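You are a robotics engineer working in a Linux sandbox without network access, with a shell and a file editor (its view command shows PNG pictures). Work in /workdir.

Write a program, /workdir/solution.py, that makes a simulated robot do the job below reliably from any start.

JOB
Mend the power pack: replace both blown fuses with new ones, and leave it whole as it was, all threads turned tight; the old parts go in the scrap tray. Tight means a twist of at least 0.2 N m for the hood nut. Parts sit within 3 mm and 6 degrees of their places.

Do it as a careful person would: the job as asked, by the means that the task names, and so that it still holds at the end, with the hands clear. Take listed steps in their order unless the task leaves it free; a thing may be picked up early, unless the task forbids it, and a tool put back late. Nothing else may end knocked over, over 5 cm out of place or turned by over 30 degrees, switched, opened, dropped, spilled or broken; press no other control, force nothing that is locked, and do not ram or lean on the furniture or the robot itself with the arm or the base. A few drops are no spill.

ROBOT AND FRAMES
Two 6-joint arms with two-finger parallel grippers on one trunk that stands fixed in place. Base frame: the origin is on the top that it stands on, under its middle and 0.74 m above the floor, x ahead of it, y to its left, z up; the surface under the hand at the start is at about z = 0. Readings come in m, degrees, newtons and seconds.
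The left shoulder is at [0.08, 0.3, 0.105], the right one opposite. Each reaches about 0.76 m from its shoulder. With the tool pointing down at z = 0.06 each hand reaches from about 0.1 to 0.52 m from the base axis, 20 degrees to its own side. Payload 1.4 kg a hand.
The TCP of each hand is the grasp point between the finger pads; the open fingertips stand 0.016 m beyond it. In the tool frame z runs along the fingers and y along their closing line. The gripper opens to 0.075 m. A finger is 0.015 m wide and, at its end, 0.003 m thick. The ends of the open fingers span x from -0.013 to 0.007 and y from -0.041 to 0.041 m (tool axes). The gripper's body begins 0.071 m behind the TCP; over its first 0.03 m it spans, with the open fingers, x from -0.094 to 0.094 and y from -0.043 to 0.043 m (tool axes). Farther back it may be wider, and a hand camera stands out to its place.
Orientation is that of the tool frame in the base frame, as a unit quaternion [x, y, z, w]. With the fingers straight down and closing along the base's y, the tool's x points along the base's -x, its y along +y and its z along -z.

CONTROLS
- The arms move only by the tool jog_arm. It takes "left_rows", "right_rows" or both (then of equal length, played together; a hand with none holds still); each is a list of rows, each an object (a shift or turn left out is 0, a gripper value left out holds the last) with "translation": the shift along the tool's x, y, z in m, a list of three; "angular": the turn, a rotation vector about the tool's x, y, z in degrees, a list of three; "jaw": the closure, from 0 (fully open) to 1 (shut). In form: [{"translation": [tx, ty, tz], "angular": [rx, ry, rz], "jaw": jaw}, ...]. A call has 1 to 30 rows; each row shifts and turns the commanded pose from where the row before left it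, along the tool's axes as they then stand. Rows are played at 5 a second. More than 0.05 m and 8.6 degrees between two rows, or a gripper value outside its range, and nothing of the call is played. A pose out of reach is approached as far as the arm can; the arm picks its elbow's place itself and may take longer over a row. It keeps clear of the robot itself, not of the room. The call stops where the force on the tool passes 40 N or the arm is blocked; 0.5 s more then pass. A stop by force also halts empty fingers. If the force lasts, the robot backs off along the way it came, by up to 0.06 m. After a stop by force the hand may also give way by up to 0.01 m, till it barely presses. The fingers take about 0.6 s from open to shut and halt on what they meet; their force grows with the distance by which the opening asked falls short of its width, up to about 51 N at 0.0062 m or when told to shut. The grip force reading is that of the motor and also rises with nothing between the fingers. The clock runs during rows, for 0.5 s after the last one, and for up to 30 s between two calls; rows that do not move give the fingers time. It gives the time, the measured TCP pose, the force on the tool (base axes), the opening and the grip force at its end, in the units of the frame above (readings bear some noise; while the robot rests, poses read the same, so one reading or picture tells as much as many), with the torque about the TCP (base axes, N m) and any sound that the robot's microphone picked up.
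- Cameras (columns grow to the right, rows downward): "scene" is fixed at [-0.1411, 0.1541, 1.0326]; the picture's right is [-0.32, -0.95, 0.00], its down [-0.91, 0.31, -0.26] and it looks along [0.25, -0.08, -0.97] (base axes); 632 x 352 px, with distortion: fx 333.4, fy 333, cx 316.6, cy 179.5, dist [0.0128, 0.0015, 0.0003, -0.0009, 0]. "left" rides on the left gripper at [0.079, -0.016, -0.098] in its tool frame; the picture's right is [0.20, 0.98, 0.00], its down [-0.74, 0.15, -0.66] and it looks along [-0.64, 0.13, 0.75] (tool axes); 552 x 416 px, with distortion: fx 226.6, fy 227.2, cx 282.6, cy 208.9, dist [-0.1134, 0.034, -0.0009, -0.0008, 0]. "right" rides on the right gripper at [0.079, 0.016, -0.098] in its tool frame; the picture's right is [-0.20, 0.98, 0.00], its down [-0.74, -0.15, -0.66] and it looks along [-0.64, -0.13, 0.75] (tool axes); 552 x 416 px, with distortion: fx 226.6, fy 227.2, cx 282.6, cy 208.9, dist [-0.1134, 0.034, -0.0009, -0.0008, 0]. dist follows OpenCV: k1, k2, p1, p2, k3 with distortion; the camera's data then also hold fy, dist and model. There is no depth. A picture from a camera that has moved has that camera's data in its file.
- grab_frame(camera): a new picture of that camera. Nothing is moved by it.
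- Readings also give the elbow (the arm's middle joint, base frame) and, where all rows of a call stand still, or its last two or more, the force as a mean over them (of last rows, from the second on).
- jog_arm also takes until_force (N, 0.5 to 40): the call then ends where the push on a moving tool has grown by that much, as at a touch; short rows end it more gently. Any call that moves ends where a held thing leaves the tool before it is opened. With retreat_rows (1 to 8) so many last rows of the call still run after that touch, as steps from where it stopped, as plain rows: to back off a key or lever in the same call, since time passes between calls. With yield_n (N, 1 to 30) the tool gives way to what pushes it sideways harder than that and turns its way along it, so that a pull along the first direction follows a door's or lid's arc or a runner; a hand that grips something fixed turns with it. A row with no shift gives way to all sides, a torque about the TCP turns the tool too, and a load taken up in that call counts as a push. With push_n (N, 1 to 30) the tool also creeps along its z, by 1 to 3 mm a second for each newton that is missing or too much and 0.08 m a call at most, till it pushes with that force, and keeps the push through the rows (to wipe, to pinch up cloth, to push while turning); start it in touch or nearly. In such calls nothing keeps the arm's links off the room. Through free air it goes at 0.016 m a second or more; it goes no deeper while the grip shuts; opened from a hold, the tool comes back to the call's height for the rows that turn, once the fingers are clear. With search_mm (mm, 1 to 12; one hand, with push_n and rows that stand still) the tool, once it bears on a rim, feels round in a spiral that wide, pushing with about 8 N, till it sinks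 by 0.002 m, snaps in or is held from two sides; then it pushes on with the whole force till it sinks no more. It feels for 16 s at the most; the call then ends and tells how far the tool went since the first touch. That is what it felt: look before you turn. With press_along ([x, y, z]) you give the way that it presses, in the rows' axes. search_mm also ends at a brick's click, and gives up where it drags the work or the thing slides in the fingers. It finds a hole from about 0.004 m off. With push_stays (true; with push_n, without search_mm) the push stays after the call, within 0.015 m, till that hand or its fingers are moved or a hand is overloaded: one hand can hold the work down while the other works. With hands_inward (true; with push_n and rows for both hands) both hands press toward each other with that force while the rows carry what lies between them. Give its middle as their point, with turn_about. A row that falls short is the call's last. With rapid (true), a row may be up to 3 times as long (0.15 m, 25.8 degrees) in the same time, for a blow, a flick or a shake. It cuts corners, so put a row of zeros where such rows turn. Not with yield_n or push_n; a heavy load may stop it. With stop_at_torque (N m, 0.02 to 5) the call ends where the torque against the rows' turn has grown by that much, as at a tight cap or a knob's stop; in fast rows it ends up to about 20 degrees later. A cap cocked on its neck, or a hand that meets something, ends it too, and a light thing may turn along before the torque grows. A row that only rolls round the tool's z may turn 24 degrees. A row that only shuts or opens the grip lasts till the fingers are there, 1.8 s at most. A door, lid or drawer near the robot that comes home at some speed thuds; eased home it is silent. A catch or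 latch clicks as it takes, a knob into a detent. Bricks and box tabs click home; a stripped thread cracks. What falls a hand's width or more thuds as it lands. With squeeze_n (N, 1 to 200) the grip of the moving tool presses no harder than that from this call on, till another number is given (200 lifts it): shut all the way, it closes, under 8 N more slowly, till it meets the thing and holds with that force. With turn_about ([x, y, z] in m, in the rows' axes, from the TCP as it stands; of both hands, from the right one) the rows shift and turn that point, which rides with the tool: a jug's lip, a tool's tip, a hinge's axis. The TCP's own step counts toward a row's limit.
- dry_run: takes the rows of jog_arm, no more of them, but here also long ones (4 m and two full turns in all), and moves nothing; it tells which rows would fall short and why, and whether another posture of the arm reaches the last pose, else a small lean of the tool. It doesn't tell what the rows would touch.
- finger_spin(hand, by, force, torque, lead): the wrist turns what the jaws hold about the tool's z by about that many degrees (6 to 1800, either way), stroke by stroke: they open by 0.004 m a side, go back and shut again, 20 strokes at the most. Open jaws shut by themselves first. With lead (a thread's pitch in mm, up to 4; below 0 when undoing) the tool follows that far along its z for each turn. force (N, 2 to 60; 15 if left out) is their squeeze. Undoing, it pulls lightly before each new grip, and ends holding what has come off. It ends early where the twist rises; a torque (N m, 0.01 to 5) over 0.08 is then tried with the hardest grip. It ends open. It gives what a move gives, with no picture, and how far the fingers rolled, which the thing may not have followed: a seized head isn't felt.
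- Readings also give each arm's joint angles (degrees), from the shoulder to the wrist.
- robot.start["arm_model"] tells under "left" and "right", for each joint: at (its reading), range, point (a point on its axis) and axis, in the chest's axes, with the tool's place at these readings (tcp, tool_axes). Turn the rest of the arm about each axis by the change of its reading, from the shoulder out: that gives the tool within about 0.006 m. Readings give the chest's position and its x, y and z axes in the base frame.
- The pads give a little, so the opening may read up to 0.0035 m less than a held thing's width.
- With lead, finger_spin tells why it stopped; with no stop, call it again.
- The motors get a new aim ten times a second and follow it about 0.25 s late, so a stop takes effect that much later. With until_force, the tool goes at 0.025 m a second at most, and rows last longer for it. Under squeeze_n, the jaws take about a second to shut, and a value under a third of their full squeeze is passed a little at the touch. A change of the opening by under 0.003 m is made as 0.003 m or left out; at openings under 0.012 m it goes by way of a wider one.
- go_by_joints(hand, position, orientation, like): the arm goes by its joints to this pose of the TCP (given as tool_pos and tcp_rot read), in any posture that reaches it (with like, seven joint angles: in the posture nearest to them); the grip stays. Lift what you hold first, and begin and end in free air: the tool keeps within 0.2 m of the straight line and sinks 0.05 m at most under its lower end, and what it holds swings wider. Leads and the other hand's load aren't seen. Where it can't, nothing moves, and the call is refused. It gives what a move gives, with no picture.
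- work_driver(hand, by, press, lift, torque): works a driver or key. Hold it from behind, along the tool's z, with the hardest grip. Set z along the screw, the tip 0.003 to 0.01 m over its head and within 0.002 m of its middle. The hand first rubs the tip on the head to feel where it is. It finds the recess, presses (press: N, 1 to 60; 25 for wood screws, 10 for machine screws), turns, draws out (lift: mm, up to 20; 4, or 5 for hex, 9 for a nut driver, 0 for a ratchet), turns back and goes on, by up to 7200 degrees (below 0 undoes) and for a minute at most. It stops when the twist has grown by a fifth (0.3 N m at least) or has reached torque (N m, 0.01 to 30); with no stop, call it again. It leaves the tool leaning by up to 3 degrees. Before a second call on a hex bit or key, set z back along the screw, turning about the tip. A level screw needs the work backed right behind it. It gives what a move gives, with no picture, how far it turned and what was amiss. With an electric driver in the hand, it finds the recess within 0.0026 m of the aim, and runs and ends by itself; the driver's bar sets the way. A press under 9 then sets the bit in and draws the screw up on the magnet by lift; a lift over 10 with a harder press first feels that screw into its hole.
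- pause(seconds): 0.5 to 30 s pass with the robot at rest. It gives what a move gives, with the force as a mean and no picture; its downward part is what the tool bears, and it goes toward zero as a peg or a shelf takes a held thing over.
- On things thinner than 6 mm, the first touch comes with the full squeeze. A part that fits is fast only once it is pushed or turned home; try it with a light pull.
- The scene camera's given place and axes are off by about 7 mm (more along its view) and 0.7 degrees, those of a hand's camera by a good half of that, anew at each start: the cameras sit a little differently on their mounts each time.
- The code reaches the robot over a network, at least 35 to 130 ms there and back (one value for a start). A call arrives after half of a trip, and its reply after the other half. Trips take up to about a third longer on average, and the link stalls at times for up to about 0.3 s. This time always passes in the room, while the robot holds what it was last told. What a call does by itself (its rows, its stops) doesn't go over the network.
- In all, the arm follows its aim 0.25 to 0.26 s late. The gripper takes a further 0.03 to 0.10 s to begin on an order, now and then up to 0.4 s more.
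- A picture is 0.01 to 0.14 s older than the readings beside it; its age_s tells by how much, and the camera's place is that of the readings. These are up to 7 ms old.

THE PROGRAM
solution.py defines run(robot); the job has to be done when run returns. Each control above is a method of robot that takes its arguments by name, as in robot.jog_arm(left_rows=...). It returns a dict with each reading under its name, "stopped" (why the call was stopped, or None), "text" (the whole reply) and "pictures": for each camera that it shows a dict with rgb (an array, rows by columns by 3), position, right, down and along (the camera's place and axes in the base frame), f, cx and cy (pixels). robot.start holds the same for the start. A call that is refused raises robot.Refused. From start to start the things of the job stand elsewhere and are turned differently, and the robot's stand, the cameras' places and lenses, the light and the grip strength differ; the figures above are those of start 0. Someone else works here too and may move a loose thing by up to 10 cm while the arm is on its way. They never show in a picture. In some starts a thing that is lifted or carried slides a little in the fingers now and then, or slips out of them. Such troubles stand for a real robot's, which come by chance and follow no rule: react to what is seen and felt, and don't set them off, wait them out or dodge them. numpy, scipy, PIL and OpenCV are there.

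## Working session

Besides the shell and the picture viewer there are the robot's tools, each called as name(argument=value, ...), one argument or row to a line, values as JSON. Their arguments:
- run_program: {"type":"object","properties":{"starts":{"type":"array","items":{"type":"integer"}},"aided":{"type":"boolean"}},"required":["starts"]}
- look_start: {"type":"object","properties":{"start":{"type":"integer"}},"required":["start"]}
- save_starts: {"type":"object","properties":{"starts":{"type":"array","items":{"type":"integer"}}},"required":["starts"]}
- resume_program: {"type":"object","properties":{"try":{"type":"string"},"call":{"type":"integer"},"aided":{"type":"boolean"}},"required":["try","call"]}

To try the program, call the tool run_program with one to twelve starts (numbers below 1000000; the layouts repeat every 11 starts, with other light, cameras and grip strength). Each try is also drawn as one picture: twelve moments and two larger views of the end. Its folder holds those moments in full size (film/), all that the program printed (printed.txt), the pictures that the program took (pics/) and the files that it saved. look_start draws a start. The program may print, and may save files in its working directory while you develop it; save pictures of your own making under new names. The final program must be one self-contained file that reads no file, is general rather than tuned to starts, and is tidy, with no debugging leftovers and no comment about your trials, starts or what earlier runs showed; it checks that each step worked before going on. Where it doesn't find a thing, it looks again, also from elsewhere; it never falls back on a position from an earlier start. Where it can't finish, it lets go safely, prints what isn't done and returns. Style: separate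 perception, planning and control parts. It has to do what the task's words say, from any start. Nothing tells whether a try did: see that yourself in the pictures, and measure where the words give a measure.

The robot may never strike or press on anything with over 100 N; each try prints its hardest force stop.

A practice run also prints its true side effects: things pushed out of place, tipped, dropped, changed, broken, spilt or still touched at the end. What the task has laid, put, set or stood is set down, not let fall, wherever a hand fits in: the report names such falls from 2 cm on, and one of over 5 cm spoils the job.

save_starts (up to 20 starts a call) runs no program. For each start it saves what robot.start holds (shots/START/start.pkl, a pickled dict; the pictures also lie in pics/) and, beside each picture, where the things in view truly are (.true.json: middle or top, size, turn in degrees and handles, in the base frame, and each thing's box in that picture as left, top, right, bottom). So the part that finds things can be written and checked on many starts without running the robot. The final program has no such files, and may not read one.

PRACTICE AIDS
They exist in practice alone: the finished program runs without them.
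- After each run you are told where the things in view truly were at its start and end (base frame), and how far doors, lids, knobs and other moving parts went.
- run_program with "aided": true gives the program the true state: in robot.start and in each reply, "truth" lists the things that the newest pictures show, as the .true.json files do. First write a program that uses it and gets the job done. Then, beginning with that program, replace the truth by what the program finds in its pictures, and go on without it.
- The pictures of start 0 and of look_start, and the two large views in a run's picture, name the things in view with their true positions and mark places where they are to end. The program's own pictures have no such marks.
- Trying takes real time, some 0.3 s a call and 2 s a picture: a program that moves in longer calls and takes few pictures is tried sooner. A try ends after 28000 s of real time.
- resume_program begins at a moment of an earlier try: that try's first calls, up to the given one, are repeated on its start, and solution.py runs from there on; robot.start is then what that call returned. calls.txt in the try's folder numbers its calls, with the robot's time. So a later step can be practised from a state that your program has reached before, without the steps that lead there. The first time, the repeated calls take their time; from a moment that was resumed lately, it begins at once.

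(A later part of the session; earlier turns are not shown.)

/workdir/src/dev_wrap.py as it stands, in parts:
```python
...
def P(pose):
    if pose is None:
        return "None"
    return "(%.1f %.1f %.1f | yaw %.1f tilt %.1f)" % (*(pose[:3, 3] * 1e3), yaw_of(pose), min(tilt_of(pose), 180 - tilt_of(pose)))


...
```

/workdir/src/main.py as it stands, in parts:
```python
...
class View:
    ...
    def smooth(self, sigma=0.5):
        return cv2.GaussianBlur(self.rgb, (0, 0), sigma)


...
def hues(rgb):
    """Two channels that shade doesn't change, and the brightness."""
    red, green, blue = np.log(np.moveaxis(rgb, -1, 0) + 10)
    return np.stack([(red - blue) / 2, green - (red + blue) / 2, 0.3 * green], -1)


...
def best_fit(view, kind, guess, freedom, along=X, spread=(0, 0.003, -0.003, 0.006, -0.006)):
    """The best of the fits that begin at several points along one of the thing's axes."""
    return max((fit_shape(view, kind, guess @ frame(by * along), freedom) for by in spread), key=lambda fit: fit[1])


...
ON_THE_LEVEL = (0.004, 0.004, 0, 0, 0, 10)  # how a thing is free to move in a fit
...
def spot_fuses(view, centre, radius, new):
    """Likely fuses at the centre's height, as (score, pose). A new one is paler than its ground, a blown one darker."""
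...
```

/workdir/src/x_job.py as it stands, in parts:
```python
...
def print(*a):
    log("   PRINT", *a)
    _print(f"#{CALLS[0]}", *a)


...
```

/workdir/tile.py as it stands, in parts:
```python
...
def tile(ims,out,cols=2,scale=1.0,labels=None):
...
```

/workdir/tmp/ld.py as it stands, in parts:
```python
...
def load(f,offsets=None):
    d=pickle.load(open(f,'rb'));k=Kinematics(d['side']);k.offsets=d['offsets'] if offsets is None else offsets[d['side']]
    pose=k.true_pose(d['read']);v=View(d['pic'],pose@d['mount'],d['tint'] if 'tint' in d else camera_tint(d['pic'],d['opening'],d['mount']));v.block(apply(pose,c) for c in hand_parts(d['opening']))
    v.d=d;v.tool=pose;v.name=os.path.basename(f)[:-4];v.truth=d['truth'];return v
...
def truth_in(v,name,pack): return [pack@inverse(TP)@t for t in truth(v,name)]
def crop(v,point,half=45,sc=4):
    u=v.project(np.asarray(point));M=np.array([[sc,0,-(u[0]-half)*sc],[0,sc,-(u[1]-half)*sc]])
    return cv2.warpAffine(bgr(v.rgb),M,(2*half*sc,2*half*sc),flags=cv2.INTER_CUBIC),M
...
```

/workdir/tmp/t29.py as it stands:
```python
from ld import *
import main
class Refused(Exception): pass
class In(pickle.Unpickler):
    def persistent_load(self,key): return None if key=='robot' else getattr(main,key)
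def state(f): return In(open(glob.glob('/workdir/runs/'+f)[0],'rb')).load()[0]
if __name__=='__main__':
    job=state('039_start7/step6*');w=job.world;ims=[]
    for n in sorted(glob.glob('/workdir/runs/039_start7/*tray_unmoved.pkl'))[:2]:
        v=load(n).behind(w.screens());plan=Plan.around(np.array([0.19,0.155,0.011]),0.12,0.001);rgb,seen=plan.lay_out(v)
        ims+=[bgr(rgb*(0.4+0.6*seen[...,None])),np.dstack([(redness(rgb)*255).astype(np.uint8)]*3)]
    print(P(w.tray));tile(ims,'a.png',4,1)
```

View /workdir/tmp/a.png

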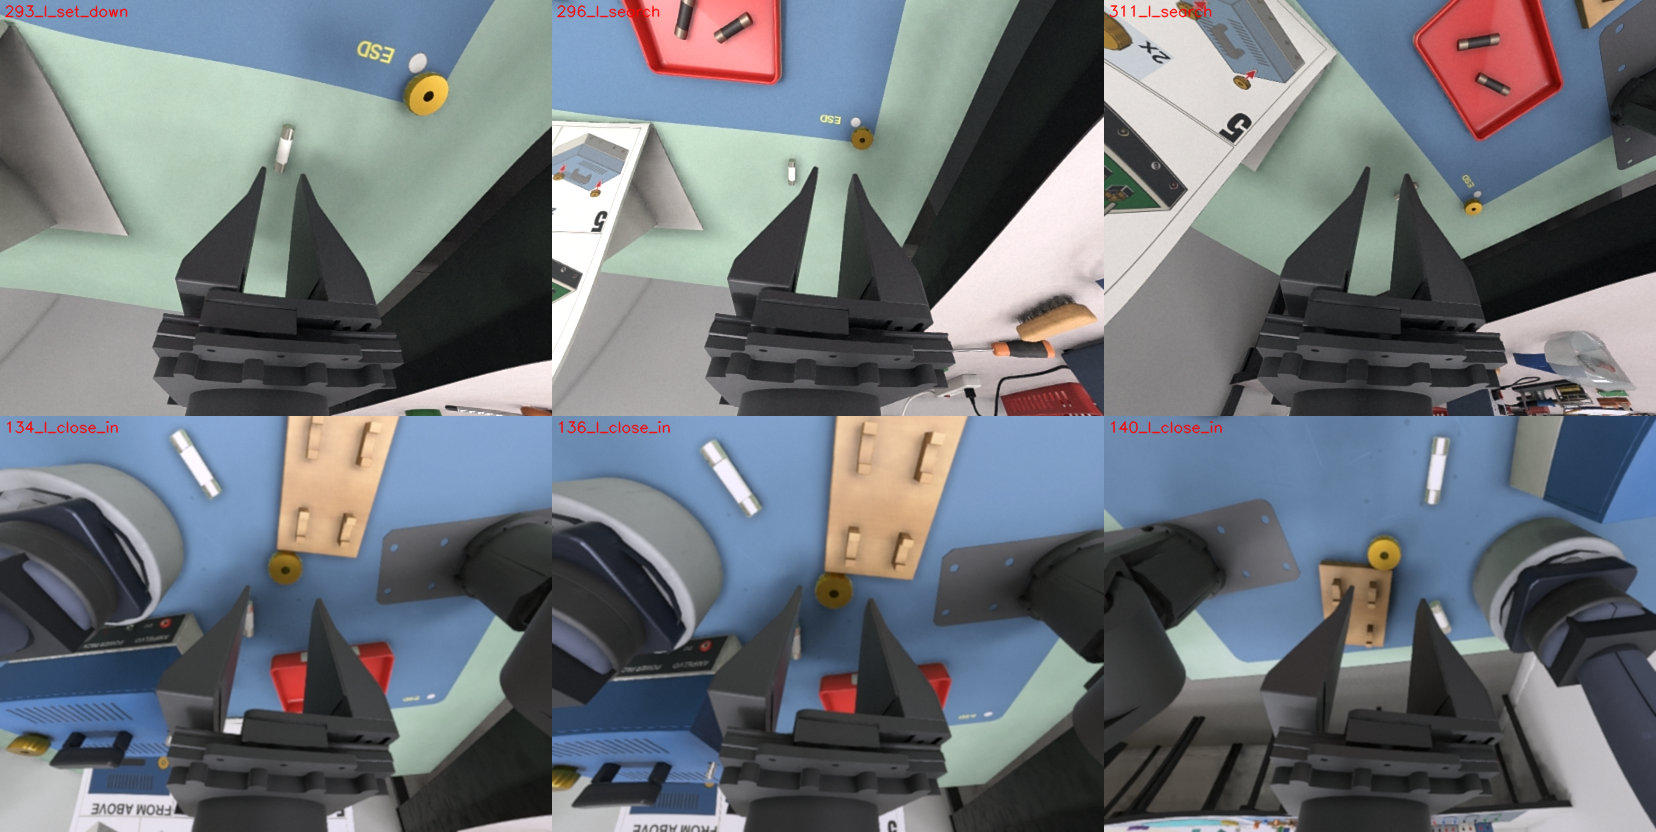

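```bash
cd /workdir/tmp && cat > t60.py <<'EOF'
from t29 import *
ims=[]
for run,ns in (('045_start31',(293,296,299)),('045_start24',(296,299,302))):
    w=state(run+'/step8*').world
    for f in [f for f in sorted(glob.glob('/workdir/runs/%s/[0-9]*.pkl'%run)) if int(os.path.basename(f)[:3])>=ns[0]-3][:3]:
        v=load(f);T=[t for t in truth_in(v,'new fuse',w.pack) if t[0,3]>0.3 and t[2,3]<0.01]
        if not T: continue
        t=T[0];sp=spot_fuses(v,t[:3,3],0.04,True)
        print(run,v.name,P(t),[('%.2f'%s,P(p),'%.2f'%best_fit(v,'new fuse',p,ON_THE_LEVEL)[1]) for s,p in sp])
        im,M=crop(v,t[:3,3],40,4);H=hues(v.smooth())
        h=cv2.warpAffine(np.clip((H-H.mean((0,1)))*400+128,0,255).astype(np.uint8),M,im.shape[:2]);ims.append(np.vstack([im,h]))
tile(ims,'a.png',6,1)
EOF
python3 t60.py; ls t[0-9]*.py | tr '\n' ' '; grep -l "find_small\|locate(" t*.py | tr '\n' ' '
```

```text
045_start31 293_l_set_down (347.4 233.3 5.0 | yaw 179.6 tilt 0.0) [('0.34', '(339.4 238.8 5.0 | yaw 0.0 tilt 0.0)', '0.49')]
045_start31 296_l_search (347.4 233.3 5.0 | yaw 179.6 tilt 0.0) [('0.32', '(337.9 241.8 5.0 | yaw 0.0 tilt 0.0)', '0.61')]
045_start31 299_l_search (347.4 233.3 5.0 | yaw 179.6 tilt 0.0) [('0.36', '(343.9 238.8 5.0 | yaw 0.0 tilt 0.0)', '0.70')]
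045_start24 295_l_set_down (323.8 253.7 5.0 | yaw -30.3 tilt 0.0) [('0.41', '(291.8 263.7 5.0 | yaw 90.0 tilt 0.0)', '0.36'), ('0.39', '(321.8 259.2 5.0 | yaw 150.0 tilt 0.0)', '0.63')]
045_start24 298_l_search (323.8 253.7 5.0 | yaw -30.3 tilt 0.0) [('0.32', '(320.3 260.7 5.0 | yaw 150.0 tilt 0.0)', '0.53')]
045_start24 301_l_search (323.8 253.7 5.0 | yaw -30.3 tilt 0.0) [('0.38', '(267.8 292.2 5.0 | yaw 90.0 tilt 0.0)', '0.53'), ('0.31', '(267.8 274.2 5.0 | yaw 90.0 tilt 0.0)', '0.33')]
t1.py t10.py t11.py t12.py t13.py t14.py t15.py t16.py t17.py t18.py t19.py t2.py t20.py t21.py t22.py t23.py t24.py t25.py t26.py t27.py t28.py t29.py t3.py t30.py t31.py t32.py t4.py t40.py t41.py t42.py t43.py t44.py t45.py t46.py t47.py t48.py t49.py t5.py t50.py t51.py t52.py t53.py t54.py t55.py t56.py t57.py t58.py t59.py t6.py t60.py t7.py t8.py t9.py t22.py t24.py t27.py t47.py 
```

```bash
cd /workdir/src; wc -l *.py; cat p1_geometry.py
```

```text
     6 build.py
   113 dev_wrap.py
  2117 main.py
    19 p0_head.py
   252 p1_geometry.py
   670 p2_perception.py
   334 p3_planning.py
   359 p4_control.py
   483 p5_job.py
    33 x_dry.py
    29 x_fuse.py
   104 x_job.py
    27 x_nut.py
    64 x_survey.py
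     9 x_t.py
  4619 total
# ======================================================================================
# Geometry: frames, the arms' kinematics and the shapes of the things
# ======================================================================================

X, Y, Z = np.eye(3)
FINGERS_DOWN = np.diag([-1.0, 1.0, -1.0])
HALF_TURN = np.diag([-1.0, -1.0, 1.0, 1.0])
inverse = np.linalg.inv


def turn(vector):
    """The rotation for a rotation vector in degrees."""
    return cv2.Rodrigues(np.radians(np.asarray(vector, float)))[0]


def turn_between(start, end):
    """The rotation vector (base axes) that turns one pose into another."""
    return Rotation.from_matrix(end[:3, :3] @ start[:3, :3].T).as_rotvec(degrees=True)


def frame(position=(0, 0, 0), rotation=np.eye(3)):
    pose = np.eye(4)
    pose[:3, :3], pose[:3, 3] = rotation, position
    return pose


def level(position, yaw=0.0):
    return frame(position, turn(yaw * Z))


def levelled(pose, height=0.0):
    """The pose with its tilt taken out, at this height."""
    return level((*pose[:2, 3], height), yaw_of(pose))


def pointing_down(position, yaw):
    """A tool pose; at yaw 0 the hand's camera is on the side toward -x."""
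    return frame(position, turn(yaw * Z) @ FINGERS_DOWN)


def shifted(pose, by):
    return frame(pose[:3, 3] + by, pose[:3, :3])


def turned(pose, vector):
    """The pose turned about its own origin by a rotation vector in base axes."""
    return frame(pose[:3, 3], turn(vector) @ pose[:3, :3])


def apply(pose, points):
    return np.asarray(points, float) @ pose[:3, :3].T + pose[:3, 3]


def yaw_of(pose):
    return np.degrees(np.arctan2(pose[1, 0], pose[0, 0]))


def tilt_of(pose):
    return np.degrees(np.arccos(np.clip(pose[2, 2], -1, 1)))


def apart(a, b):
    """The horizontal distance between two poses."""
    return np.linalg.norm(a[:2, 3] - b[:2, 3])


def wrapped(degrees, period=360):
    return (degrees + period / 2) % period - period / 2


def aligned(pose, like):
    """The pose, or the same turned half round, whichever is more like another."""
    return pose if pose[:2, 0] @ like[:2, 0] >= 0 else pose @ HALF_TURN


def unit(vectors):
    return vectors / np.maximum(np.linalg.norm(vectors, axis=-1, keepdims=True), 1e-12)


def heading(degrees):
    return turn(degrees * Z) @ X


def lattice(low, high, step):
    """Points that fill a box, at most a step apart."""
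    counts = np.ceil(np.subtract(high, low) / step - 1e-6).astype(int) + 1
    return np.array(list(itertools.product(*(np.linspace(*axis) for axis in zip(low, high, counts)))))


def straight_line(start, end, step, turn_step=7.0):
    """Evenly spaced poses from just after start up to end."""
    shift, rotation = end[:3, 3] - start[:3, 3], turn_between(start, end)
    count = int(np.ceil(max(np.linalg.norm(shift) / step, np.linalg.norm(rotation) / turn_step, 1)))
    return [turned(shifted(start, shift * t), rotation * t) for t in np.arange(1, count + 1) / count]


class Kinematics:
    """One arm. Its true joint angles are the motors' readings plus `offsets`."""

    LIMITS = np.array([[-148, 173], [-88, 118], [2, 175], [-88, 88], [2, 178], [-118, 118]], float)
    UPPER_ARM, FOREARM, WRIST, TOOL = 0.264, (0.245, 0, 0.06), 0.074, np.array([0.044, 0, 0.1663])

    def __init__(self, side):
        self.sign = 1 if side == "left" else -1
        self.base = np.array([0.06, 0.3 * self.sign, 0.105])
        self.offsets = np.zeros(6)

    def skeleton(self, q):
        """The shoulder, the elbow, the wrist's frame (x pointing outward) and the tool's pose."""
        plane = turn(-self.sign * q[0] * Z)
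        shoulder = self.base + plane @ (0.02 * X)
        elbow = shoulder + plane @ turn(q[1] * Y) @ (self.UPPER_ARM * Z)
        pitched = plane @ turn((q[1] + q[2] + q[3] - 180) * Y)
        wrist = elbow + plane @ turn((q[1] + q[2] - 90) * Y) @ self.FOREARM - pitched @ (self.WRIST * Z)
        rotation = pitched @ turn(self.sign * (q[4] - 90) * X) @ turn(self.sign * q[5] * Z) @ FINGERS_DOWN
        return shoulder, elbow, frame(wrist, pitched), frame(wrist + rotation @ self.TOOL, rotation)

    def forward(self, q):
        return self.skeleton(q)[3]

    def joints(self, pose):
        """The joint angles for a pose; where it is too far, those of the stretched arm, off limits."""
        wrist = pose[:3, 3] - pose[:3, :3] @ self.TOOL - self.base
        bearing = np.degrees(np.arctan2(wrist[1], wrist[0]))
        hand = turn(-bearing * Z) @ pose[:3, :3] @ FINGERS_DOWN
        pitch = np.arctan2(hand[0, 2], hand[2, 2])
        roll = -np.arcsin(np.clip(hand[1, 2], -1, 1))
        spin = np.arctan2(hand[1, 0], hand[1, 1])
        out = np.hypot(wrist[0], wrist[1]) - 0.02 + self.WRIST * np.sin(pitch)
        up = wrist[2] + self.WRIST * np.cos(pitch)
        upper, fore = self.UPPER_ARM, np.linalg.norm(self.FOREARM)
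        cosine = (out ** 2 + up ** 2 - upper ** 2 - fore ** 2) / (2 * upper * fore)
        if abs(cosine) > 0.98:
            return np.full(6, 999.0)
        bend = np.arccos(cosine)
        shoulder = np.arctan2(out, up) - np.arctan2(fore * np.sin(bend), upper + fore * cosine)
        elbow = bend + np.arctan2(self.FOREARM[2], self.FOREARM[0])
        return np.degrees([-self.sign * np.radians(bearing), shoulder, elbow, pitch + np.pi - shoulder - elbow,
                           self.sign * roll + np.pi / 2, self.sign * spin])

    def true_pose(self, read):
        return self.forward(self.joints(read) + self.offsets)

    def read_pose(self, true):
        return self.forward(self.joints(true) - self.offsets)

    def slack(self, true):
        """How far the nearest joint is from its limit with the tool at this pose."""
        q = self.joints(true) - self.offsets
        return min((q - self.LIMITS[:, 0]).min(), (self.LIMITS[:, 1] - q).min())

    def bearing(self, pose):
        return np.degrees(np.arctan2(pose[1, 3] - self.base[1], pose[0, 3] - self.base[0]))

    def polar(self, radius, bearing, height):
        return np.append((self.base + radius * heading(bearing))[:2], height)


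# The pack's frame lies on the table under its middle, with x along it and y toward its back.
# The hood's frame has the same origin while the hood is on.
PACK_HALF = np.array([0.09, 0.06])
DECK, HOOD_TOP, HANDLE_TOP, STUD_TOP = 0.046, 0.09, 0.118, 0.101
BOARD_HALF = np.array([0.082, 0.052])
STUDS = [np.array([x, 0, STUD_TOP]) for x in (-0.072, 0.072)]
HOLDERS = [np.array([x, -0.028, 0.0615]) for x in (-0.029, 0.029)]  # the middles of seated fuses
SLOT_PITCH, SLOT_WIDTH, SLOT_SPAN, SLOTS = 0.008, 0.00236, (0.024, 0.050), 13
NUT_RADIUS, NUT_HEIGHT, THREAD_PITCH = 0.013, 0.014, 0.001
NUT_SEATED, NUT_FREE = HOOD_TOP + NUT_HEIGHT / 2, 0.103  # the heights of its middle at the two ends of the thread
FUSE_RADIUS, FUSE_LENGTH = 0.005, 0.038
TRAY_HALF, TRAY_FLOOR, TRAY_RIM = np.array([0.065, 0.05]), 0.004, 0.022
REST_HALF, REST_BASE, REST_TOP = np.array([0.03, 0.045]), 0.01, 0.022
CRADLES = [np.array([x, y, 0]) for x in (-0.015, 0.015) for y in (-0.024, 0.024)]  # on the fuse rest
LEAFLET_WIDTH, LEAFLET_LEAN, LEAFLET_LENGTH = 0.42, 33.0, 0.32
HANDLE_WIDTH = 0.015
HEIGHT_AT_REST = {"hood": -DECK, "nut": NUT_HEIGHT / 2, "new fuse": FUSE_RADIUS, "blown fuse": FUSE_RADIUS}  # of the origin
FINGERTIP = 0.0156  # beyond the TCP
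CAMERA = np.array([0.079, 0, -0.098])  # about where it is in the tool frame


def cylinder(radius, *heights):
    """Points on level circles about the z axis."""
    return np.array([radius * heading(angle) + height * Z for height in heights for angle in range(0, 360, 12)])


FUSE_SHAPE = [cylinder(FUSE_RADIUS, -FUSE_LENGTH / 2, FUSE_LENGTH / 2)[:, ::-1]]
TRAY_SHAPE = [np.vstack([corner + cylinder(0.008, 0, TRAY_RIM) for corner in lattice((*0.008 - TRAY_HALF, 0), (*TRAY_HALF - 0.008, 0), 1)])]
SHAPES = {"nut": [cylinder(0.0127, NUT_HEIGHT / 2), cylinder(0.003, NUT_HEIGHT / 2)], "tray": TRAY_SHAPE,
          "stud": [cylinder(0.003, HOOD_TOP - STUD_TOP, 0)], "new fuse": FUSE_SHAPE, "blown fuse": FUSE_SHAPE}


def finger_outline(z, opening):
    """The corners of the cross-section of the finger on the +y side, at this tool z."""
    far = max(-0.005 - 0.92 * (FINGERTIP - z), -0.051)
    thickness = np.interp(z, [-0.05, -0.014, FINGERTIP], [0.0238, 0.00855, 0.0025])
    inner = opening / 2
    return np.array([[0.0067, inner, z], [0.0067, inner + thickness, z],
                     [far, inner + max(thickness / 2, 0.0025), z], [far, inner, z]])


def hand_parts(opening):
    """The hand as convex parts, each given by its corners in the tool frame."""
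    heights = (FINGERTIP, -0.014, -0.035, -0.05, -0.065)
    fingers = [np.vstack([finger_outline(a, opening), finger_outline(b, opening)]) * [1, side, 1]
               for side in (1, -1) for a, b in zip(heights, heights[1:])]
    half = max(0.045, opening / 2 + 0.024)
    return fingers + [np.array(list(itertools.product((-0.094, 0.008), (-half, half), (-0.053, -0.14))))]


def box(pose, low, high):
    """An obstacle between two corners of a frame, as (inverse pose of its middle, half size)."""
    low, high = np.asarray(low, float), np.asarray(high, float)
    return inverse(pose @ frame((low + high) / 2)), (high - low) / 2


def block(pose, half, bottom, top):
    return box(pose, (-half[0], -half[1], bottom), (half[0], half[1], top))


def corners_of(obstacle):
    to_box, half = obstacle
    return apply(inverse(to_box), lattice(-half, half, 1.0))


def boxes_of(thing):
    if thing.kind == "hood":
        return [block(thing.pose, PACK_HALF, DECK, HOOD_TOP), block(thing.pose, (0.032, 0.008), HOOD_TOP, HANDLE_TOP)]
    if thing.kind == "nut":
        return [block(thing.pose, (NUT_RADIUS, NUT_RADIUS), -NUT_HEIGHT / 2, NUT_HEIGHT / 2)]
    return [block(thing.pose, (FUSE_LENGTH / 2, FUSE_RADIUS), -FUSE_RADIUS, FUSE_RADIUS)]


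def distances_to(points, obstacles):
    """For each obstacle, each point's distance from it; below zero inside it."""
    beyond = np.array([np.abs(apply(to_box, points)) - half for to_box, half in obstacles])
    return np.linalg.norm(np.maximum(beyond, 0), axis=-1) + np.minimum(beyond.max(-1), 0)


def distance_to(points, obstacles):
    return distances_to(points, obstacles).min(0)


def distance_to_rod(points, start, end, radius):
    offsets, rod = points - start, np.subtract(end, start)
    share = np.clip((offsets * rod).sum(-1) / (rod * rod).sum(-1), 0, 1)
    return np.linalg.norm(offsets - share[..., None] * rod, axis=-1) - radius


TABLE = block(frame(), (1, 1), -0.1, 0)
TRUNK = [((0, 0, -0.05), (0, 0, 0.03), 0.05), ((0, 0, 0), (0, 0, 0.075), 0.035), ((0, 0, 0.09), (-0.14, 0, 0.5), 0.018),
         ((0.06, 0.3, 0), (0.06, 0.3, 0.1), 0.04), ((0.06, -0.3, 0), (0.06, -0.3, 0.1), 0.04)]  # rods: ends and radius
```

```bash
cd /workdir/src; cat p0*.py; sed -n 1,420p p2_perception.py
```

```text
"""Mends the power pack: both blown fuses go to the scrap tray, two new ones go in,
and the hood is put back and screwed tight.

Lengths are in metres and angles in degrees. A pose is a 4 x 4 matrix in the base frame.
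The file has five parts: geometry, perception, planning, control and the job itself.
"""
import copy
import functools
import itertools
import re
from dataclasses import dataclass, field, replace

import cv2
import numpy as np
from scipy.ndimage import map_coordinates
from scipy.optimize import least_squares
from scipy.spatial import ConvexHull
from scipy.spatial.transform import Rotation

# ======================================================================================
# Perception: from pictures to poses
# ======================================================================================

def stated_camera_pose(picture):
    axes = np.stack([picture["right"], picture["down"], picture["along"]], 1)
    return frame(picture["position"], Rotation.from_matrix(axes).as_matrix())


@functools.cache
def pixel_rays(shape, lens, distortion):
    """The line of sight of each pixel in the camera's frame, as three rows."""
    pixels = np.indices(shape, np.float32)[::-1].reshape(2, -1).T
    ideal = cv2.undistortPoints(pixels[:, None].copy(), np.reshape(lens, (3, 3)), np.array(distortion))[:, 0]
    return np.vstack([ideal.T, np.ones(len(ideal), np.float32)])


class View:
    """A picture and the pose of its camera. `blocked` marks where something known hides the view."""

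    def __init__(self, picture, pose, tint=1.0):
        self.rgb = np.minimum(picture["rgb"] / tint, 255).astype(np.float32)
        self.pose = pose
        self.lens = np.array([[picture["f"], 0, picture["cx"]], [0, picture["fy"], picture["cy"]], [0, 0, 1]])
        self.distortion = np.asarray(picture["dist"], float)
        self.blocked = np.zeros(self.rgb.shape[:2], np.uint8)

    @property
    def eye(self):
        return self.pose[:3, 3]

    def block(self, parts):
        rays = pixel_rays(self.blocked.shape, tuple(self.lens.ravel()), tuple(self.distortion))
        for corners in parts:
            faces = ConvexHull(np.vstack([np.zeros(3), apply(inverse(self.pose), corners)])).equations
            through_eye = faces[np.abs(faces[:, 3]) < 1e-9, :3].astype(np.float32)
            self.blocked |= (through_eye @ rays < 0).all(0).reshape(self.blocked.shape)
        self.blocked = cv2.dilate(self.blocked, np.ones((3, 3), np.uint8))

    def behind(self, parts):
        """A copy of the view that has these convex parts blocked as well."""
        view = copy.copy(self)
        view.blocked = self.blocked.copy()
        view.block(parts)
        return view

    def project(self, points):
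        seen = (points - self.eye) @ self.pose[:3, :3]
        x, y = (np.clip(seen[..., i] / np.maximum(seen[..., 2], 1e-4), -4, 4) for i in (0, 1))
        k1, k2, p1, p2, k3 = self.distortion
        r2 = x * x + y * y
        gain = 1 + r2 * (k1 + r2 * (k2 + r2 * k3))
        bent = np.stack([x * gain + 2 * p1 * x * y + p2 * (r2 + 2 * x * x),
                         y * gain + p1 * (r2 + 2 * y * y) + 2 * p2 * x * y], -1)
        return bent * np.diag(self.lens)[:2] + self.lens[:2, 2]

    def at_height(self, point, height):
        """Where the line of sight through a point is at this height."""
        return self.eye + (point - self.eye) * (height - self.eye[2]) / (point[2] - self.eye[2])

    def sees(self, pixels):
        return sample(self.blocked, pixels, outside=1) == 0

    def smooth(self, sigma=0.5):
        return cv2.GaussianBlur(self.rgb, (0, 0), sigma)


def sample(image, pixels, outside=np.nan):
    return map_coordinates(image, [pixels[..., 1], pixels[..., 0]], order=1, cval=outside, output=float)


class Plan:
    """A level grid of cells over a rectangle, on which views are laid out as seen from above."""

    def __init__(self, low, high, height, step):
        self.step = step
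        xs, ys = (np.arange(a, b + step / 2, step) for a, b in zip(low[:2], high[:2]))
        self.points = np.stack([*np.meshgrid(xs, ys), np.full((len(ys), len(xs)), height)], -1)

    @classmethod
    def around(cls, point, radius, step):
        return cls(point - radius, point + radius, point[2], step)

    def lay_out(self, view):
        """The view's colour at each cell, and whether the cell is seen at all."""
        pixels = view.project(self.points).astype(np.float32)
        rgb = cv2.remap(view.rgb, pixels, None, cv2.INTER_LINEAR, borderMode=cv2.BORDER_REPLICATE)
        hidden = cv2.remap(view.blocked, pixels, None, cv2.INTER_NEAREST, borderValue=1)
        return rgb, hidden == 0

    def match(self, evidence, inside, arounds, radius, yaws=(0,), scales=(1.0,)):
        """Places for a shape, the best first: where the evidence inside it exceeds that in each area around it.

        `inside` and the `arounds` tell for points (x, y) of the shape's frame whether they count.
        Yields the score, the pose and the scale."""
        reach = int(radius / self.step)
        across, along = np.mgrid[-reach:reach + 1, -reach:reach + 1][::-1] * self.step
        evidence = evidence.astype(np.float32)
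        variants = list(itertools.product(yaws, scales))
        best, chosen = np.full(evidence.shape, -np.inf, np.float32), np.zeros(evidence.shape, int)
        for index, (yaw, scale) in enumerate(variants):
            cos, sin, _ = heading(yaw) / scale
            x, y = across * cos + along * sin, along * cos - across * sin
            inner = inside(x, y)
            kernels = (inner / inner.sum() - outer / outer.sum() for outer in (around(x, y) & ~inner for around in arounds))
            scores = np.min([cv2.filter2D(evidence, -1, kernel.astype(np.float32), borderType=cv2.BORDER_CONSTANT)
                             for kernel in kernels], 0)
            chosen[scores > best] = index
            best = np.maximum(best, scores)
        while True:
            cell = np.unravel_index(best.argmax(), best.shape)
            yaw, scale = variants[chosen[cell]]
            yield best[cell], level(self.points[cell], yaw), scale
            cv2.circle(best, (int(cell[1]), int(cell[0])), reach // 2, -1e9, -1)


def rectangle(half_x, half_y, at_x=0.0, at_y=0.0):
    return lambda x, y: (np.abs(x - at_x) < half_x) & (np.abs(y - at_y) < half_y)


def ring(inner, outer):
    return lambda x, y: (np.hypot(x, y) >= inner) & (np.hypot(x, y) < outer)


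def ramp(values, low, high):
    return np.clip((values - low) / (high - low), 0, 1)


# ---- fitting a model's edges to a picture --------------------------------------------

def edge(start, end, count, darker):
    """Samples of a straight edge: each a point, the edge's direction and the way to its darker side."""
    start, end = np.asarray(start, float), np.asarray(end, float)
    return np.array([[start + (end - start) * (i + 0.5) / count, unit(end - start), darker] for i in range(count)])


def project_edges(view, edges, pose):
    """The edge samples in the picture, with normals that point to the darker side."""
    pixels = view.project(apply(pose, edges[:, 0]))
    along, darker = (view.project(apply(pose, edges[:, 0] + 1e-4 * edges[:, i])) - pixels for i in (1, 2))
    normals = unit(along)[:, ::-1] * [-1, 1]
    return pixels, normals * np.sign((darker * normals).sum(1))[:, None]


def trace(image, pixels, normals, reach):
    """Where a grey image falls, or a colour image changes, most steeply along each normal, and by how much a pixel."""
    offsets = np.arange(-reach - 1, reach + 1.01, 0.25)
    lines = pixels[:, None] + offsets[None, :, None] * normals[:, None]
    values = np.array([sample(channel, lines) for channel in np.atleast_3d(image).transpose(2, 0, 1)])
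    falls, offsets = np.nan_to_num(values[..., :-4] - values[..., 4:]), offsets[2:-2]
    falls = falls[0] if image.ndim == 2 else np.linalg.norm(falls, axis=0)
    rows, peak = np.arange(len(pixels)), falls[:, 1:-1].argmax(1) + 1
    height = falls[rows, peak]
    near = np.clip(peak[:, None] + np.arange(-4, 5), 0, len(offsets) - 1)
    weights = np.maximum(falls[rows[:, None], near] - 0.4 * height[:, None], 0)
    shift = (weights * offsets[near]).sum(1) / np.maximum(weights.sum(1), 1e-9)
    is_peak = (height >= falls[rows, peak - 1]) & (height >= falls[rows, peak + 1])
    return pixels + normals * shift[:, None], height * is_peak


def fit_edges(view, image, edges, guess, freedom, reaches, contrast, pivot=None, keep=None):
    """The pose near the guess at which the model's edges lie on the image's.

    `freedom` is how far the guess may be off along and about its own axes, turning about the pivot.
    Returns the pose and, for each edge sample, how many pixels from its place it was found."""
    centre = guess if pivot is None else frame(pivot, guess[:3, :3])
    freedom = np.asarray(freedom, float)

    def posed(change):
        shift, rotation = np.split(change * freedom, 2)
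        return centre @ frame(shift, turn(rotation)) @ inverse(centre) @ guess

    def misses(change):
        return ((view.project(apply(posed(change), edges[:, 0])) - found) * normals).sum(1)

    def costs(change, scale):
        """Edges that are far off count for little; the guess always counts."""
        miss = misses(change)[used] / scale
        return np.append(scale * np.sign(miss) * np.sqrt(np.log1p(miss ** 2)), 0.3 * change)

    change = np.zeros(6)
    for reach in reaches:
        pixels, normals = project_edges(view, edges, posed(change))
        found, strength = trace(image, pixels, normals, reach)
        used = (strength > contrast) & view.sees(found)
        if keep is not None:
            used &= keep(found, normals)
        change = least_squares(costs, change, args=(0.15 * reach + 0.1,), max_nfev=20).x
    return posed(change), np.where(used, np.abs(misses(change)), np.inf)


def hues(rgb):
    """Two channels that shade doesn't change, and the brightness."""
    red, green, blue = np.log(np.moveaxis(rgb, -1, 0) + 10)
    return np.stack([(red - blue) / 2, green - (red + blue) / 2, 0.3 * green], -1)


def edge_image(view, kind):
    """The channels in which a thing's outline shows best."""
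    rgb = view.smooth()
    if kind == "nut":
        return (rgb[..., :1] - rgb[..., 2:]) / 200
    return rgb / 200 if kind == "blown fuse" else hues(rgb)  # a blown fuse's dark sides mirror the ground's hue


def outline(view, corners, pose):
    """Edge samples around a convex shape, as the view sees it at this pose."""
    pixels = view.project(apply(pose, corners))
    hull = cv2.convexHull(pixels.astype(np.float32), returnPoints=False).ravel()
    return np.concatenate([edge(corners[a], corners[b], 1 + int(np.linalg.norm(pixels[a] - pixels[b]) / 2), corners.mean(0) - corners[a])
                           for a, b in zip(hull, np.roll(hull, 1))])


def fit_shape(view, kind, guess, freedom, reaches=(4, 3, 2, 1.5)):
    """The pose at which a thing fills its outline, and the share of the visible outline that bears it out."""
    edges = np.concatenate([outline(view, corners, guess) for corners in SHAPES[kind]])
    pose, misses = fit_edges(view, edge_image(view, kind), edges, guess, freedom, reaches, 0.025)
    visible = view.sees(view.project(apply(pose, edges[:, 0])))
    return pose, (misses < 0.8).sum() / max(visible.sum(), 0.5 * len(edges))


def best_fit(view, kind, guess, freedom, along=X, spread=(0, 0.003, -0.003, 0.006, -0.006)):
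    """The best of the fits that begin at several points along one of the thing's axes."""
    return max((fit_shape(view, kind, guess @ frame(by * along), freedom) for by in spread), key=lambda fit: fit[1])


# ---- the hand's own camera -----------------------------------------------------------

def finger_edges(opening, camera_y):
    """The fingers' outline as the hand's camera sees it."""
    lines = [((5.8, 0.5, 15.6), (6.4, 1.8, 15.6), 2, -Z), ((6.5, 3.3, 12.7), (6.4, 6.8, -6.8), 8, -Y),
             ((6.6, 10.8, -19.4), (6.4, 22.5, -47.1), 14, -Y), ((-9.6, -0.2, 10), (-48.7, 2.3, -32.5), 14, Y)]
    edges = []
    for side in (1, -1):
        mirror, jaw = np.array([1, side, 1]), side * (opening / 2 + 0.0004) * Y
        inner_face_shows = side * camera_y - opening / 2 < -0.012
        edges += [edge(mirror * start / 1e3 + jaw, mirror * end / 1e3 + jaw, count, mirror * darker)
                  for start, end, count, darker in lines[:4 if inner_face_shows else 3]]
    return np.concatenate(edges)


def calibrate_mount(picture, opening, stated):
    """The camera's pose in the tool frame, from where the fingers are in its picture."""
    view = View(picture, stated)
    image = view.smooth(0.6).max(2)
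    edges = finger_edges(opening, stated[1, 3])
    _, normals = project_edges(view, edges, np.eye(4))
    shifts = lattice((-0.009, -0.009, -0.018), (0.009, 0.009, 0.018), (0.001, 0.001, 0.002)) @ stated[:3, :3].T
    pixels = view.project(edges[None, :, 0] + shifts[:, None])
    outside, inside = (np.log(sample(image, pixels + side * 2.5 * normals, 0) + 40) for side in (-1, 1))
    guess = frame(shifts[np.clip(outside - inside, -0.3, 0.3).mean(1).argmax()])
    fingers, _ = fit_edges(view, image, edges, guess, [0.003] * 3 + [0.15] * 3, (4, 2, 2), 4, pivot=view.eye)
    return inverse(fingers) @ stated


def camera_tint(picture, opening, mount):
    """The camera's colour cast, from how the grey hand looks in its picture."""
    view = View(picture, mount)
    view.block(hand_parts(opening))
    hand = view.rgb[cv2.erode(view.blocked, np.ones((15, 15), np.uint8)) > 0]
    low, high = np.percentile(hand.sum(1), (20, 85))
    grey = hand[(hand.sum(1) > low) & (hand.sum(1) < high)].mean(0)
    return grey / grey.max()


# ---- the pack ------------------------------------------------------------------------

def slot_edges():
    near, far = SLOT_SPAN
    edges = []
    for x, side in itertools.product((np.arange(SLOTS) - SLOTS // 2) * SLOT_PITCH, (1, -1)):
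        for flank in (1, -1):
            at = x + flank * SLOT_WIDTH / 2
            edges.append(edge((at, side * (near + 0.002), HOOD_TOP), (at, side * (far - 0.002), HOOD_TOP), 5, -flank * X))
        for y, inward in ((side * near, side * Y), (side * far, -side * Y)):
            edges.append(edge((x - 0.001, y, HOOD_TOP), (x + 0.001, y, HOOD_TOP), 1, inward))
    return np.concatenate(edges)


def on_slots(x, y):
    in_row = (np.abs(x) < SLOTS * SLOT_PITCH / 2) & (np.abs(np.abs(y) - np.mean(SLOT_SPAN)) < np.ptp(SLOT_SPAN) / 2)
    return in_row & (np.abs((x + SLOT_PITCH / 2) % SLOT_PITCH - SLOT_PITCH / 2) < 0.0015)


def find_hood(view, guess, radius=0.03, turns=8):
    """The hood's pose by its two rows of slots, within this far and this many degrees of the guess."""
    plan = Plan.around(apply(guess, HOOD_TOP * Z), radius + 0.075, 0.0007)
    rgb, seen = plan.lay_out(view)
    blue = rgb[..., 2]
    filled = cv2.morphologyEx(blue, cv2.MORPH_CLOSE, cv2.getStructuringElement(cv2.MORPH_ELLIPSE, (9, 9)))
    grooves = np.clip((filled - blue) / (filled + 10), 0, 0.3) * seen
    yaws = yaw_of(guess) + np.arange(-turns, turns + 0.1, 2)
    _, top, scale = next(plan.match(grooves, on_slots, [rectangle(0.06, 0.056)], 0.09, yaws, np.arange(0.88, 1.13, 0.02)))
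    top[:3, 3] = view.eye + (top[:3, 3] - view.eye) / scale
    image, edges = np.log(view.smooth()[..., 2] + 10), slot_edges()
    pose, misses = fit_edges(view, image, edges, top @ frame(-HOOD_TOP * Z), [0.02] * 3 + [5] * 3,
                             (3, 3, 3, 2, 2, 1.5, 1.5), 0.08, pivot=top[:3, 3])
    visible = view.sees(view.project(apply(pose, edges[:, 0])))
    return pose if (misses < 0.5).sum() > max(70, 0.55 * visible.sum()) else None


def greenness(rgb):
    return (rgb[..., 1] - np.maximum(rgb[..., 0], rgb[..., 2])) / (rgb[..., 1] + 10)


def boardness(rgb):
    return ramp(greenness(rgb), 0.1, 0.25)


def rim_edges():
    """Where the open pack's green board meets its pale rim."""
    a, b = BOARD_HALF
    return np.concatenate([edge((0.003 - a, side * b, DECK), (a - 0.003, side * b, DECK), 50, -side * Y) for side in (1, -1)]
                          + [edge((side * a, 0.003 - b, DECK), (side * a, b - 0.003, DECK), 34, -side * X) for side in (1, -1)])


def clip_edges():
    """The tops of the four brass clips, each a U that opens toward the middle of its holder."""
    lines = [((22.7, 0.8), (22.7, 7.5), 4, X), ((19.5, 0), (19.5, 4.5), 3, -X), ((12, 8.3), (21.7, 8.3), 5, Y),
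             ((12, 5.5), (18.5, 5.5), 4, -Y), ((11, 6.2), (11, 7.6), 1, -X)]
    mirrors = [np.array([x, y, 1]) for x in (1, -1) for y in (1, -1)]
    return np.concatenate([edge(*(holder + mirror * (*point, 1.5) / 1e3 for point in (start, end)), count, mirror * darker)
                           for holder in HOLDERS for mirror in mirrors for start, end, count, darker in lines])


def find_board(view, guess):
    """The open pack's pose by the rim of its board and by its clips."""
    rgb, rim = view.smooth(), rim_edges()
    green, brass = greenness(rgb), brassiness(rgb)
    edges = np.concatenate([rim, clip_edges()])
    on_rim, along_pack = np.arange(len(edges)) < len(rim), np.abs(edges[:, 1, 0]) > 0.5

    def has_its_colour(pixels, normals):
        return np.where(on_rim, sample(green, pixels + 3.5 * normals, 0) > 0.12, sample(brass, pixels - 1.5 * normals, 0) > 0.3)

    pose, misses = fit_edges(view, 2 * rgb[..., 0] - rgb[..., 2], edges, guess, [0.003] * 3 + [0.15, 0.15, 0.6], (11, 7, 5, 3, 2, 2), 12,
                             pivot=view.eye, keep=has_its_colour)
    return pose if (misses[along_pack] < 0.6).sum() >= 25 and (misses[~along_pack] < 0.6).sum() >= 12 else None


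def calibrate_joints(sightings, pack):
    """Sets the arms' joint offsets so that all sightings agree on one level pack; returns its pose.

    A sighting is an arm's kinematics, its tool's pose as read and the tool's true pose in the pack's frame."""
    arms = list(dict.fromkeys(kinematics for kinematics, _, _ in sightings))
    usual = np.tile([1.0, 1.0, 1.0, 2.0, 2.0, 2.0], len(arms))

    def misses(unknowns):
        placed = level((*unknowns[:2], 0), unknowns[2])
        for kinematics, offsets in zip(arms, unknowns[3:].reshape(-1, 6)):
            kinematics.offsets = offsets
        errors = [unknowns[3:] / usual]
        for kinematics, read, on_pack in sightings:
            believed, seen = kinematics.true_pose(read), placed @ on_pack
            errors += [(believed[:3, 3] - seen[:3, 3]) / 0.001, turn_between(seen, believed) / 0.35]
        return np.concatenate(errors)

    start = np.concatenate([pack[:2, 3], [yaw_of(pack)], np.zeros(len(usual))])
    best = least_squares(misses, start, x_scale=[0.01, 0.01, 1, *usual], loss="soft_l1").x
    misses(best)
    return level((*best[:2], 0), best[2])


# ---- the table -----------------------------------------------------------------------

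def brassiness(rgb):
    red, green, blue = np.moveaxis(rgb, -1, 0) + 10
    return ramp((green - blue) / green, 0.3, 0.45) * (red > 0.95 * green) * (red < 1.7 * green)


def redness(rgb):
    red, green, blue = np.moveaxis(rgb, -1, 0) + 10
    return ramp((red - green) / red, 0.1, 0.3) * ramp(blue / green, 0.72, 0.82)


def woodenness(rgb):
    red, green, blue = np.moveaxis(rgb, -1, 0) + 10
    return ramp((red - green) / red, 0.05, 0.12) * ramp((green - blue) / green, 0.12, 0.2)


def blueness(rgb):
    red, _, blue = np.moveaxis(rgb, -1, 0) + 10
    return ramp((blue - red) / blue, 0.1, 0.25)


def tableness(rgb):
    """How much a colour is that of the blue mat or of the green table top."""
    red, green, blue = np.moveaxis(rgb, -1, 0) + 10
    return np.maximum(blueness(rgb), ramp(1 - (red + blue) / (2 * green), 0.04, 0.1))


class TableMap:
    """The table as seen from above: for each cell the median colour of all views that show it."""

    def __init__(self, views):
        self.plan = Plan((-0.2, -0.6), (0.5, 0.6), 0.0, 0.003)
        layers = np.ma.array([np.ma.array(rgb, mask=np.dstack([~seen] * 3)) for rgb, seen in map(self.plan.lay_out, views)])
        self.rgb = np.ma.median(layers, axis=0).filled(0)
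        bare = cv2.medianBlur((tableness(self.rgb) > 0.5).astype(np.uint8), 9)
        self.bare_within = cv2.distanceTransform(np.pad(bare, 1), cv2.DIST_L2, 5)[1:-1, 1:-1] * self.plan.step

    def bare_around(self, points):
        """How far the table is bare around each point."""
        return sample(self.bare_within, (points - self.plan.points[0, 0])[..., :2] / self.plan.step, outside=0)

    def find_leaflet(self):
        """By the white margin along its foot."""
        white = (1 - tableness(self.rgb)) * ramp(self.rgb.min(2), 70, 120) - tableness(self.rgb)
        half = LEAFLET_WIDTH / 2
        score, pose, _ = next(self.plan.match(
            white, rectangle(half, 0.006, 0, 0.006), [lambda x, y: rectangle(half + 0.02, 0.016, 0, -0.004)(x, y)], 0.24, range(-150, -29, 2)))
        return pose if score > 0.8 else None


def find_slab(view, evidence, half, height, near, radius, blur=0.0):
    """The score and the pose (on the table) of the best rectangle of this colour and size in a view."""
    plan = Plan.around(np.append(near[:2], height), radius + half.max(), 0.002)
    rgb, seen = plan.lay_out(view)

    def border(x, y):
```

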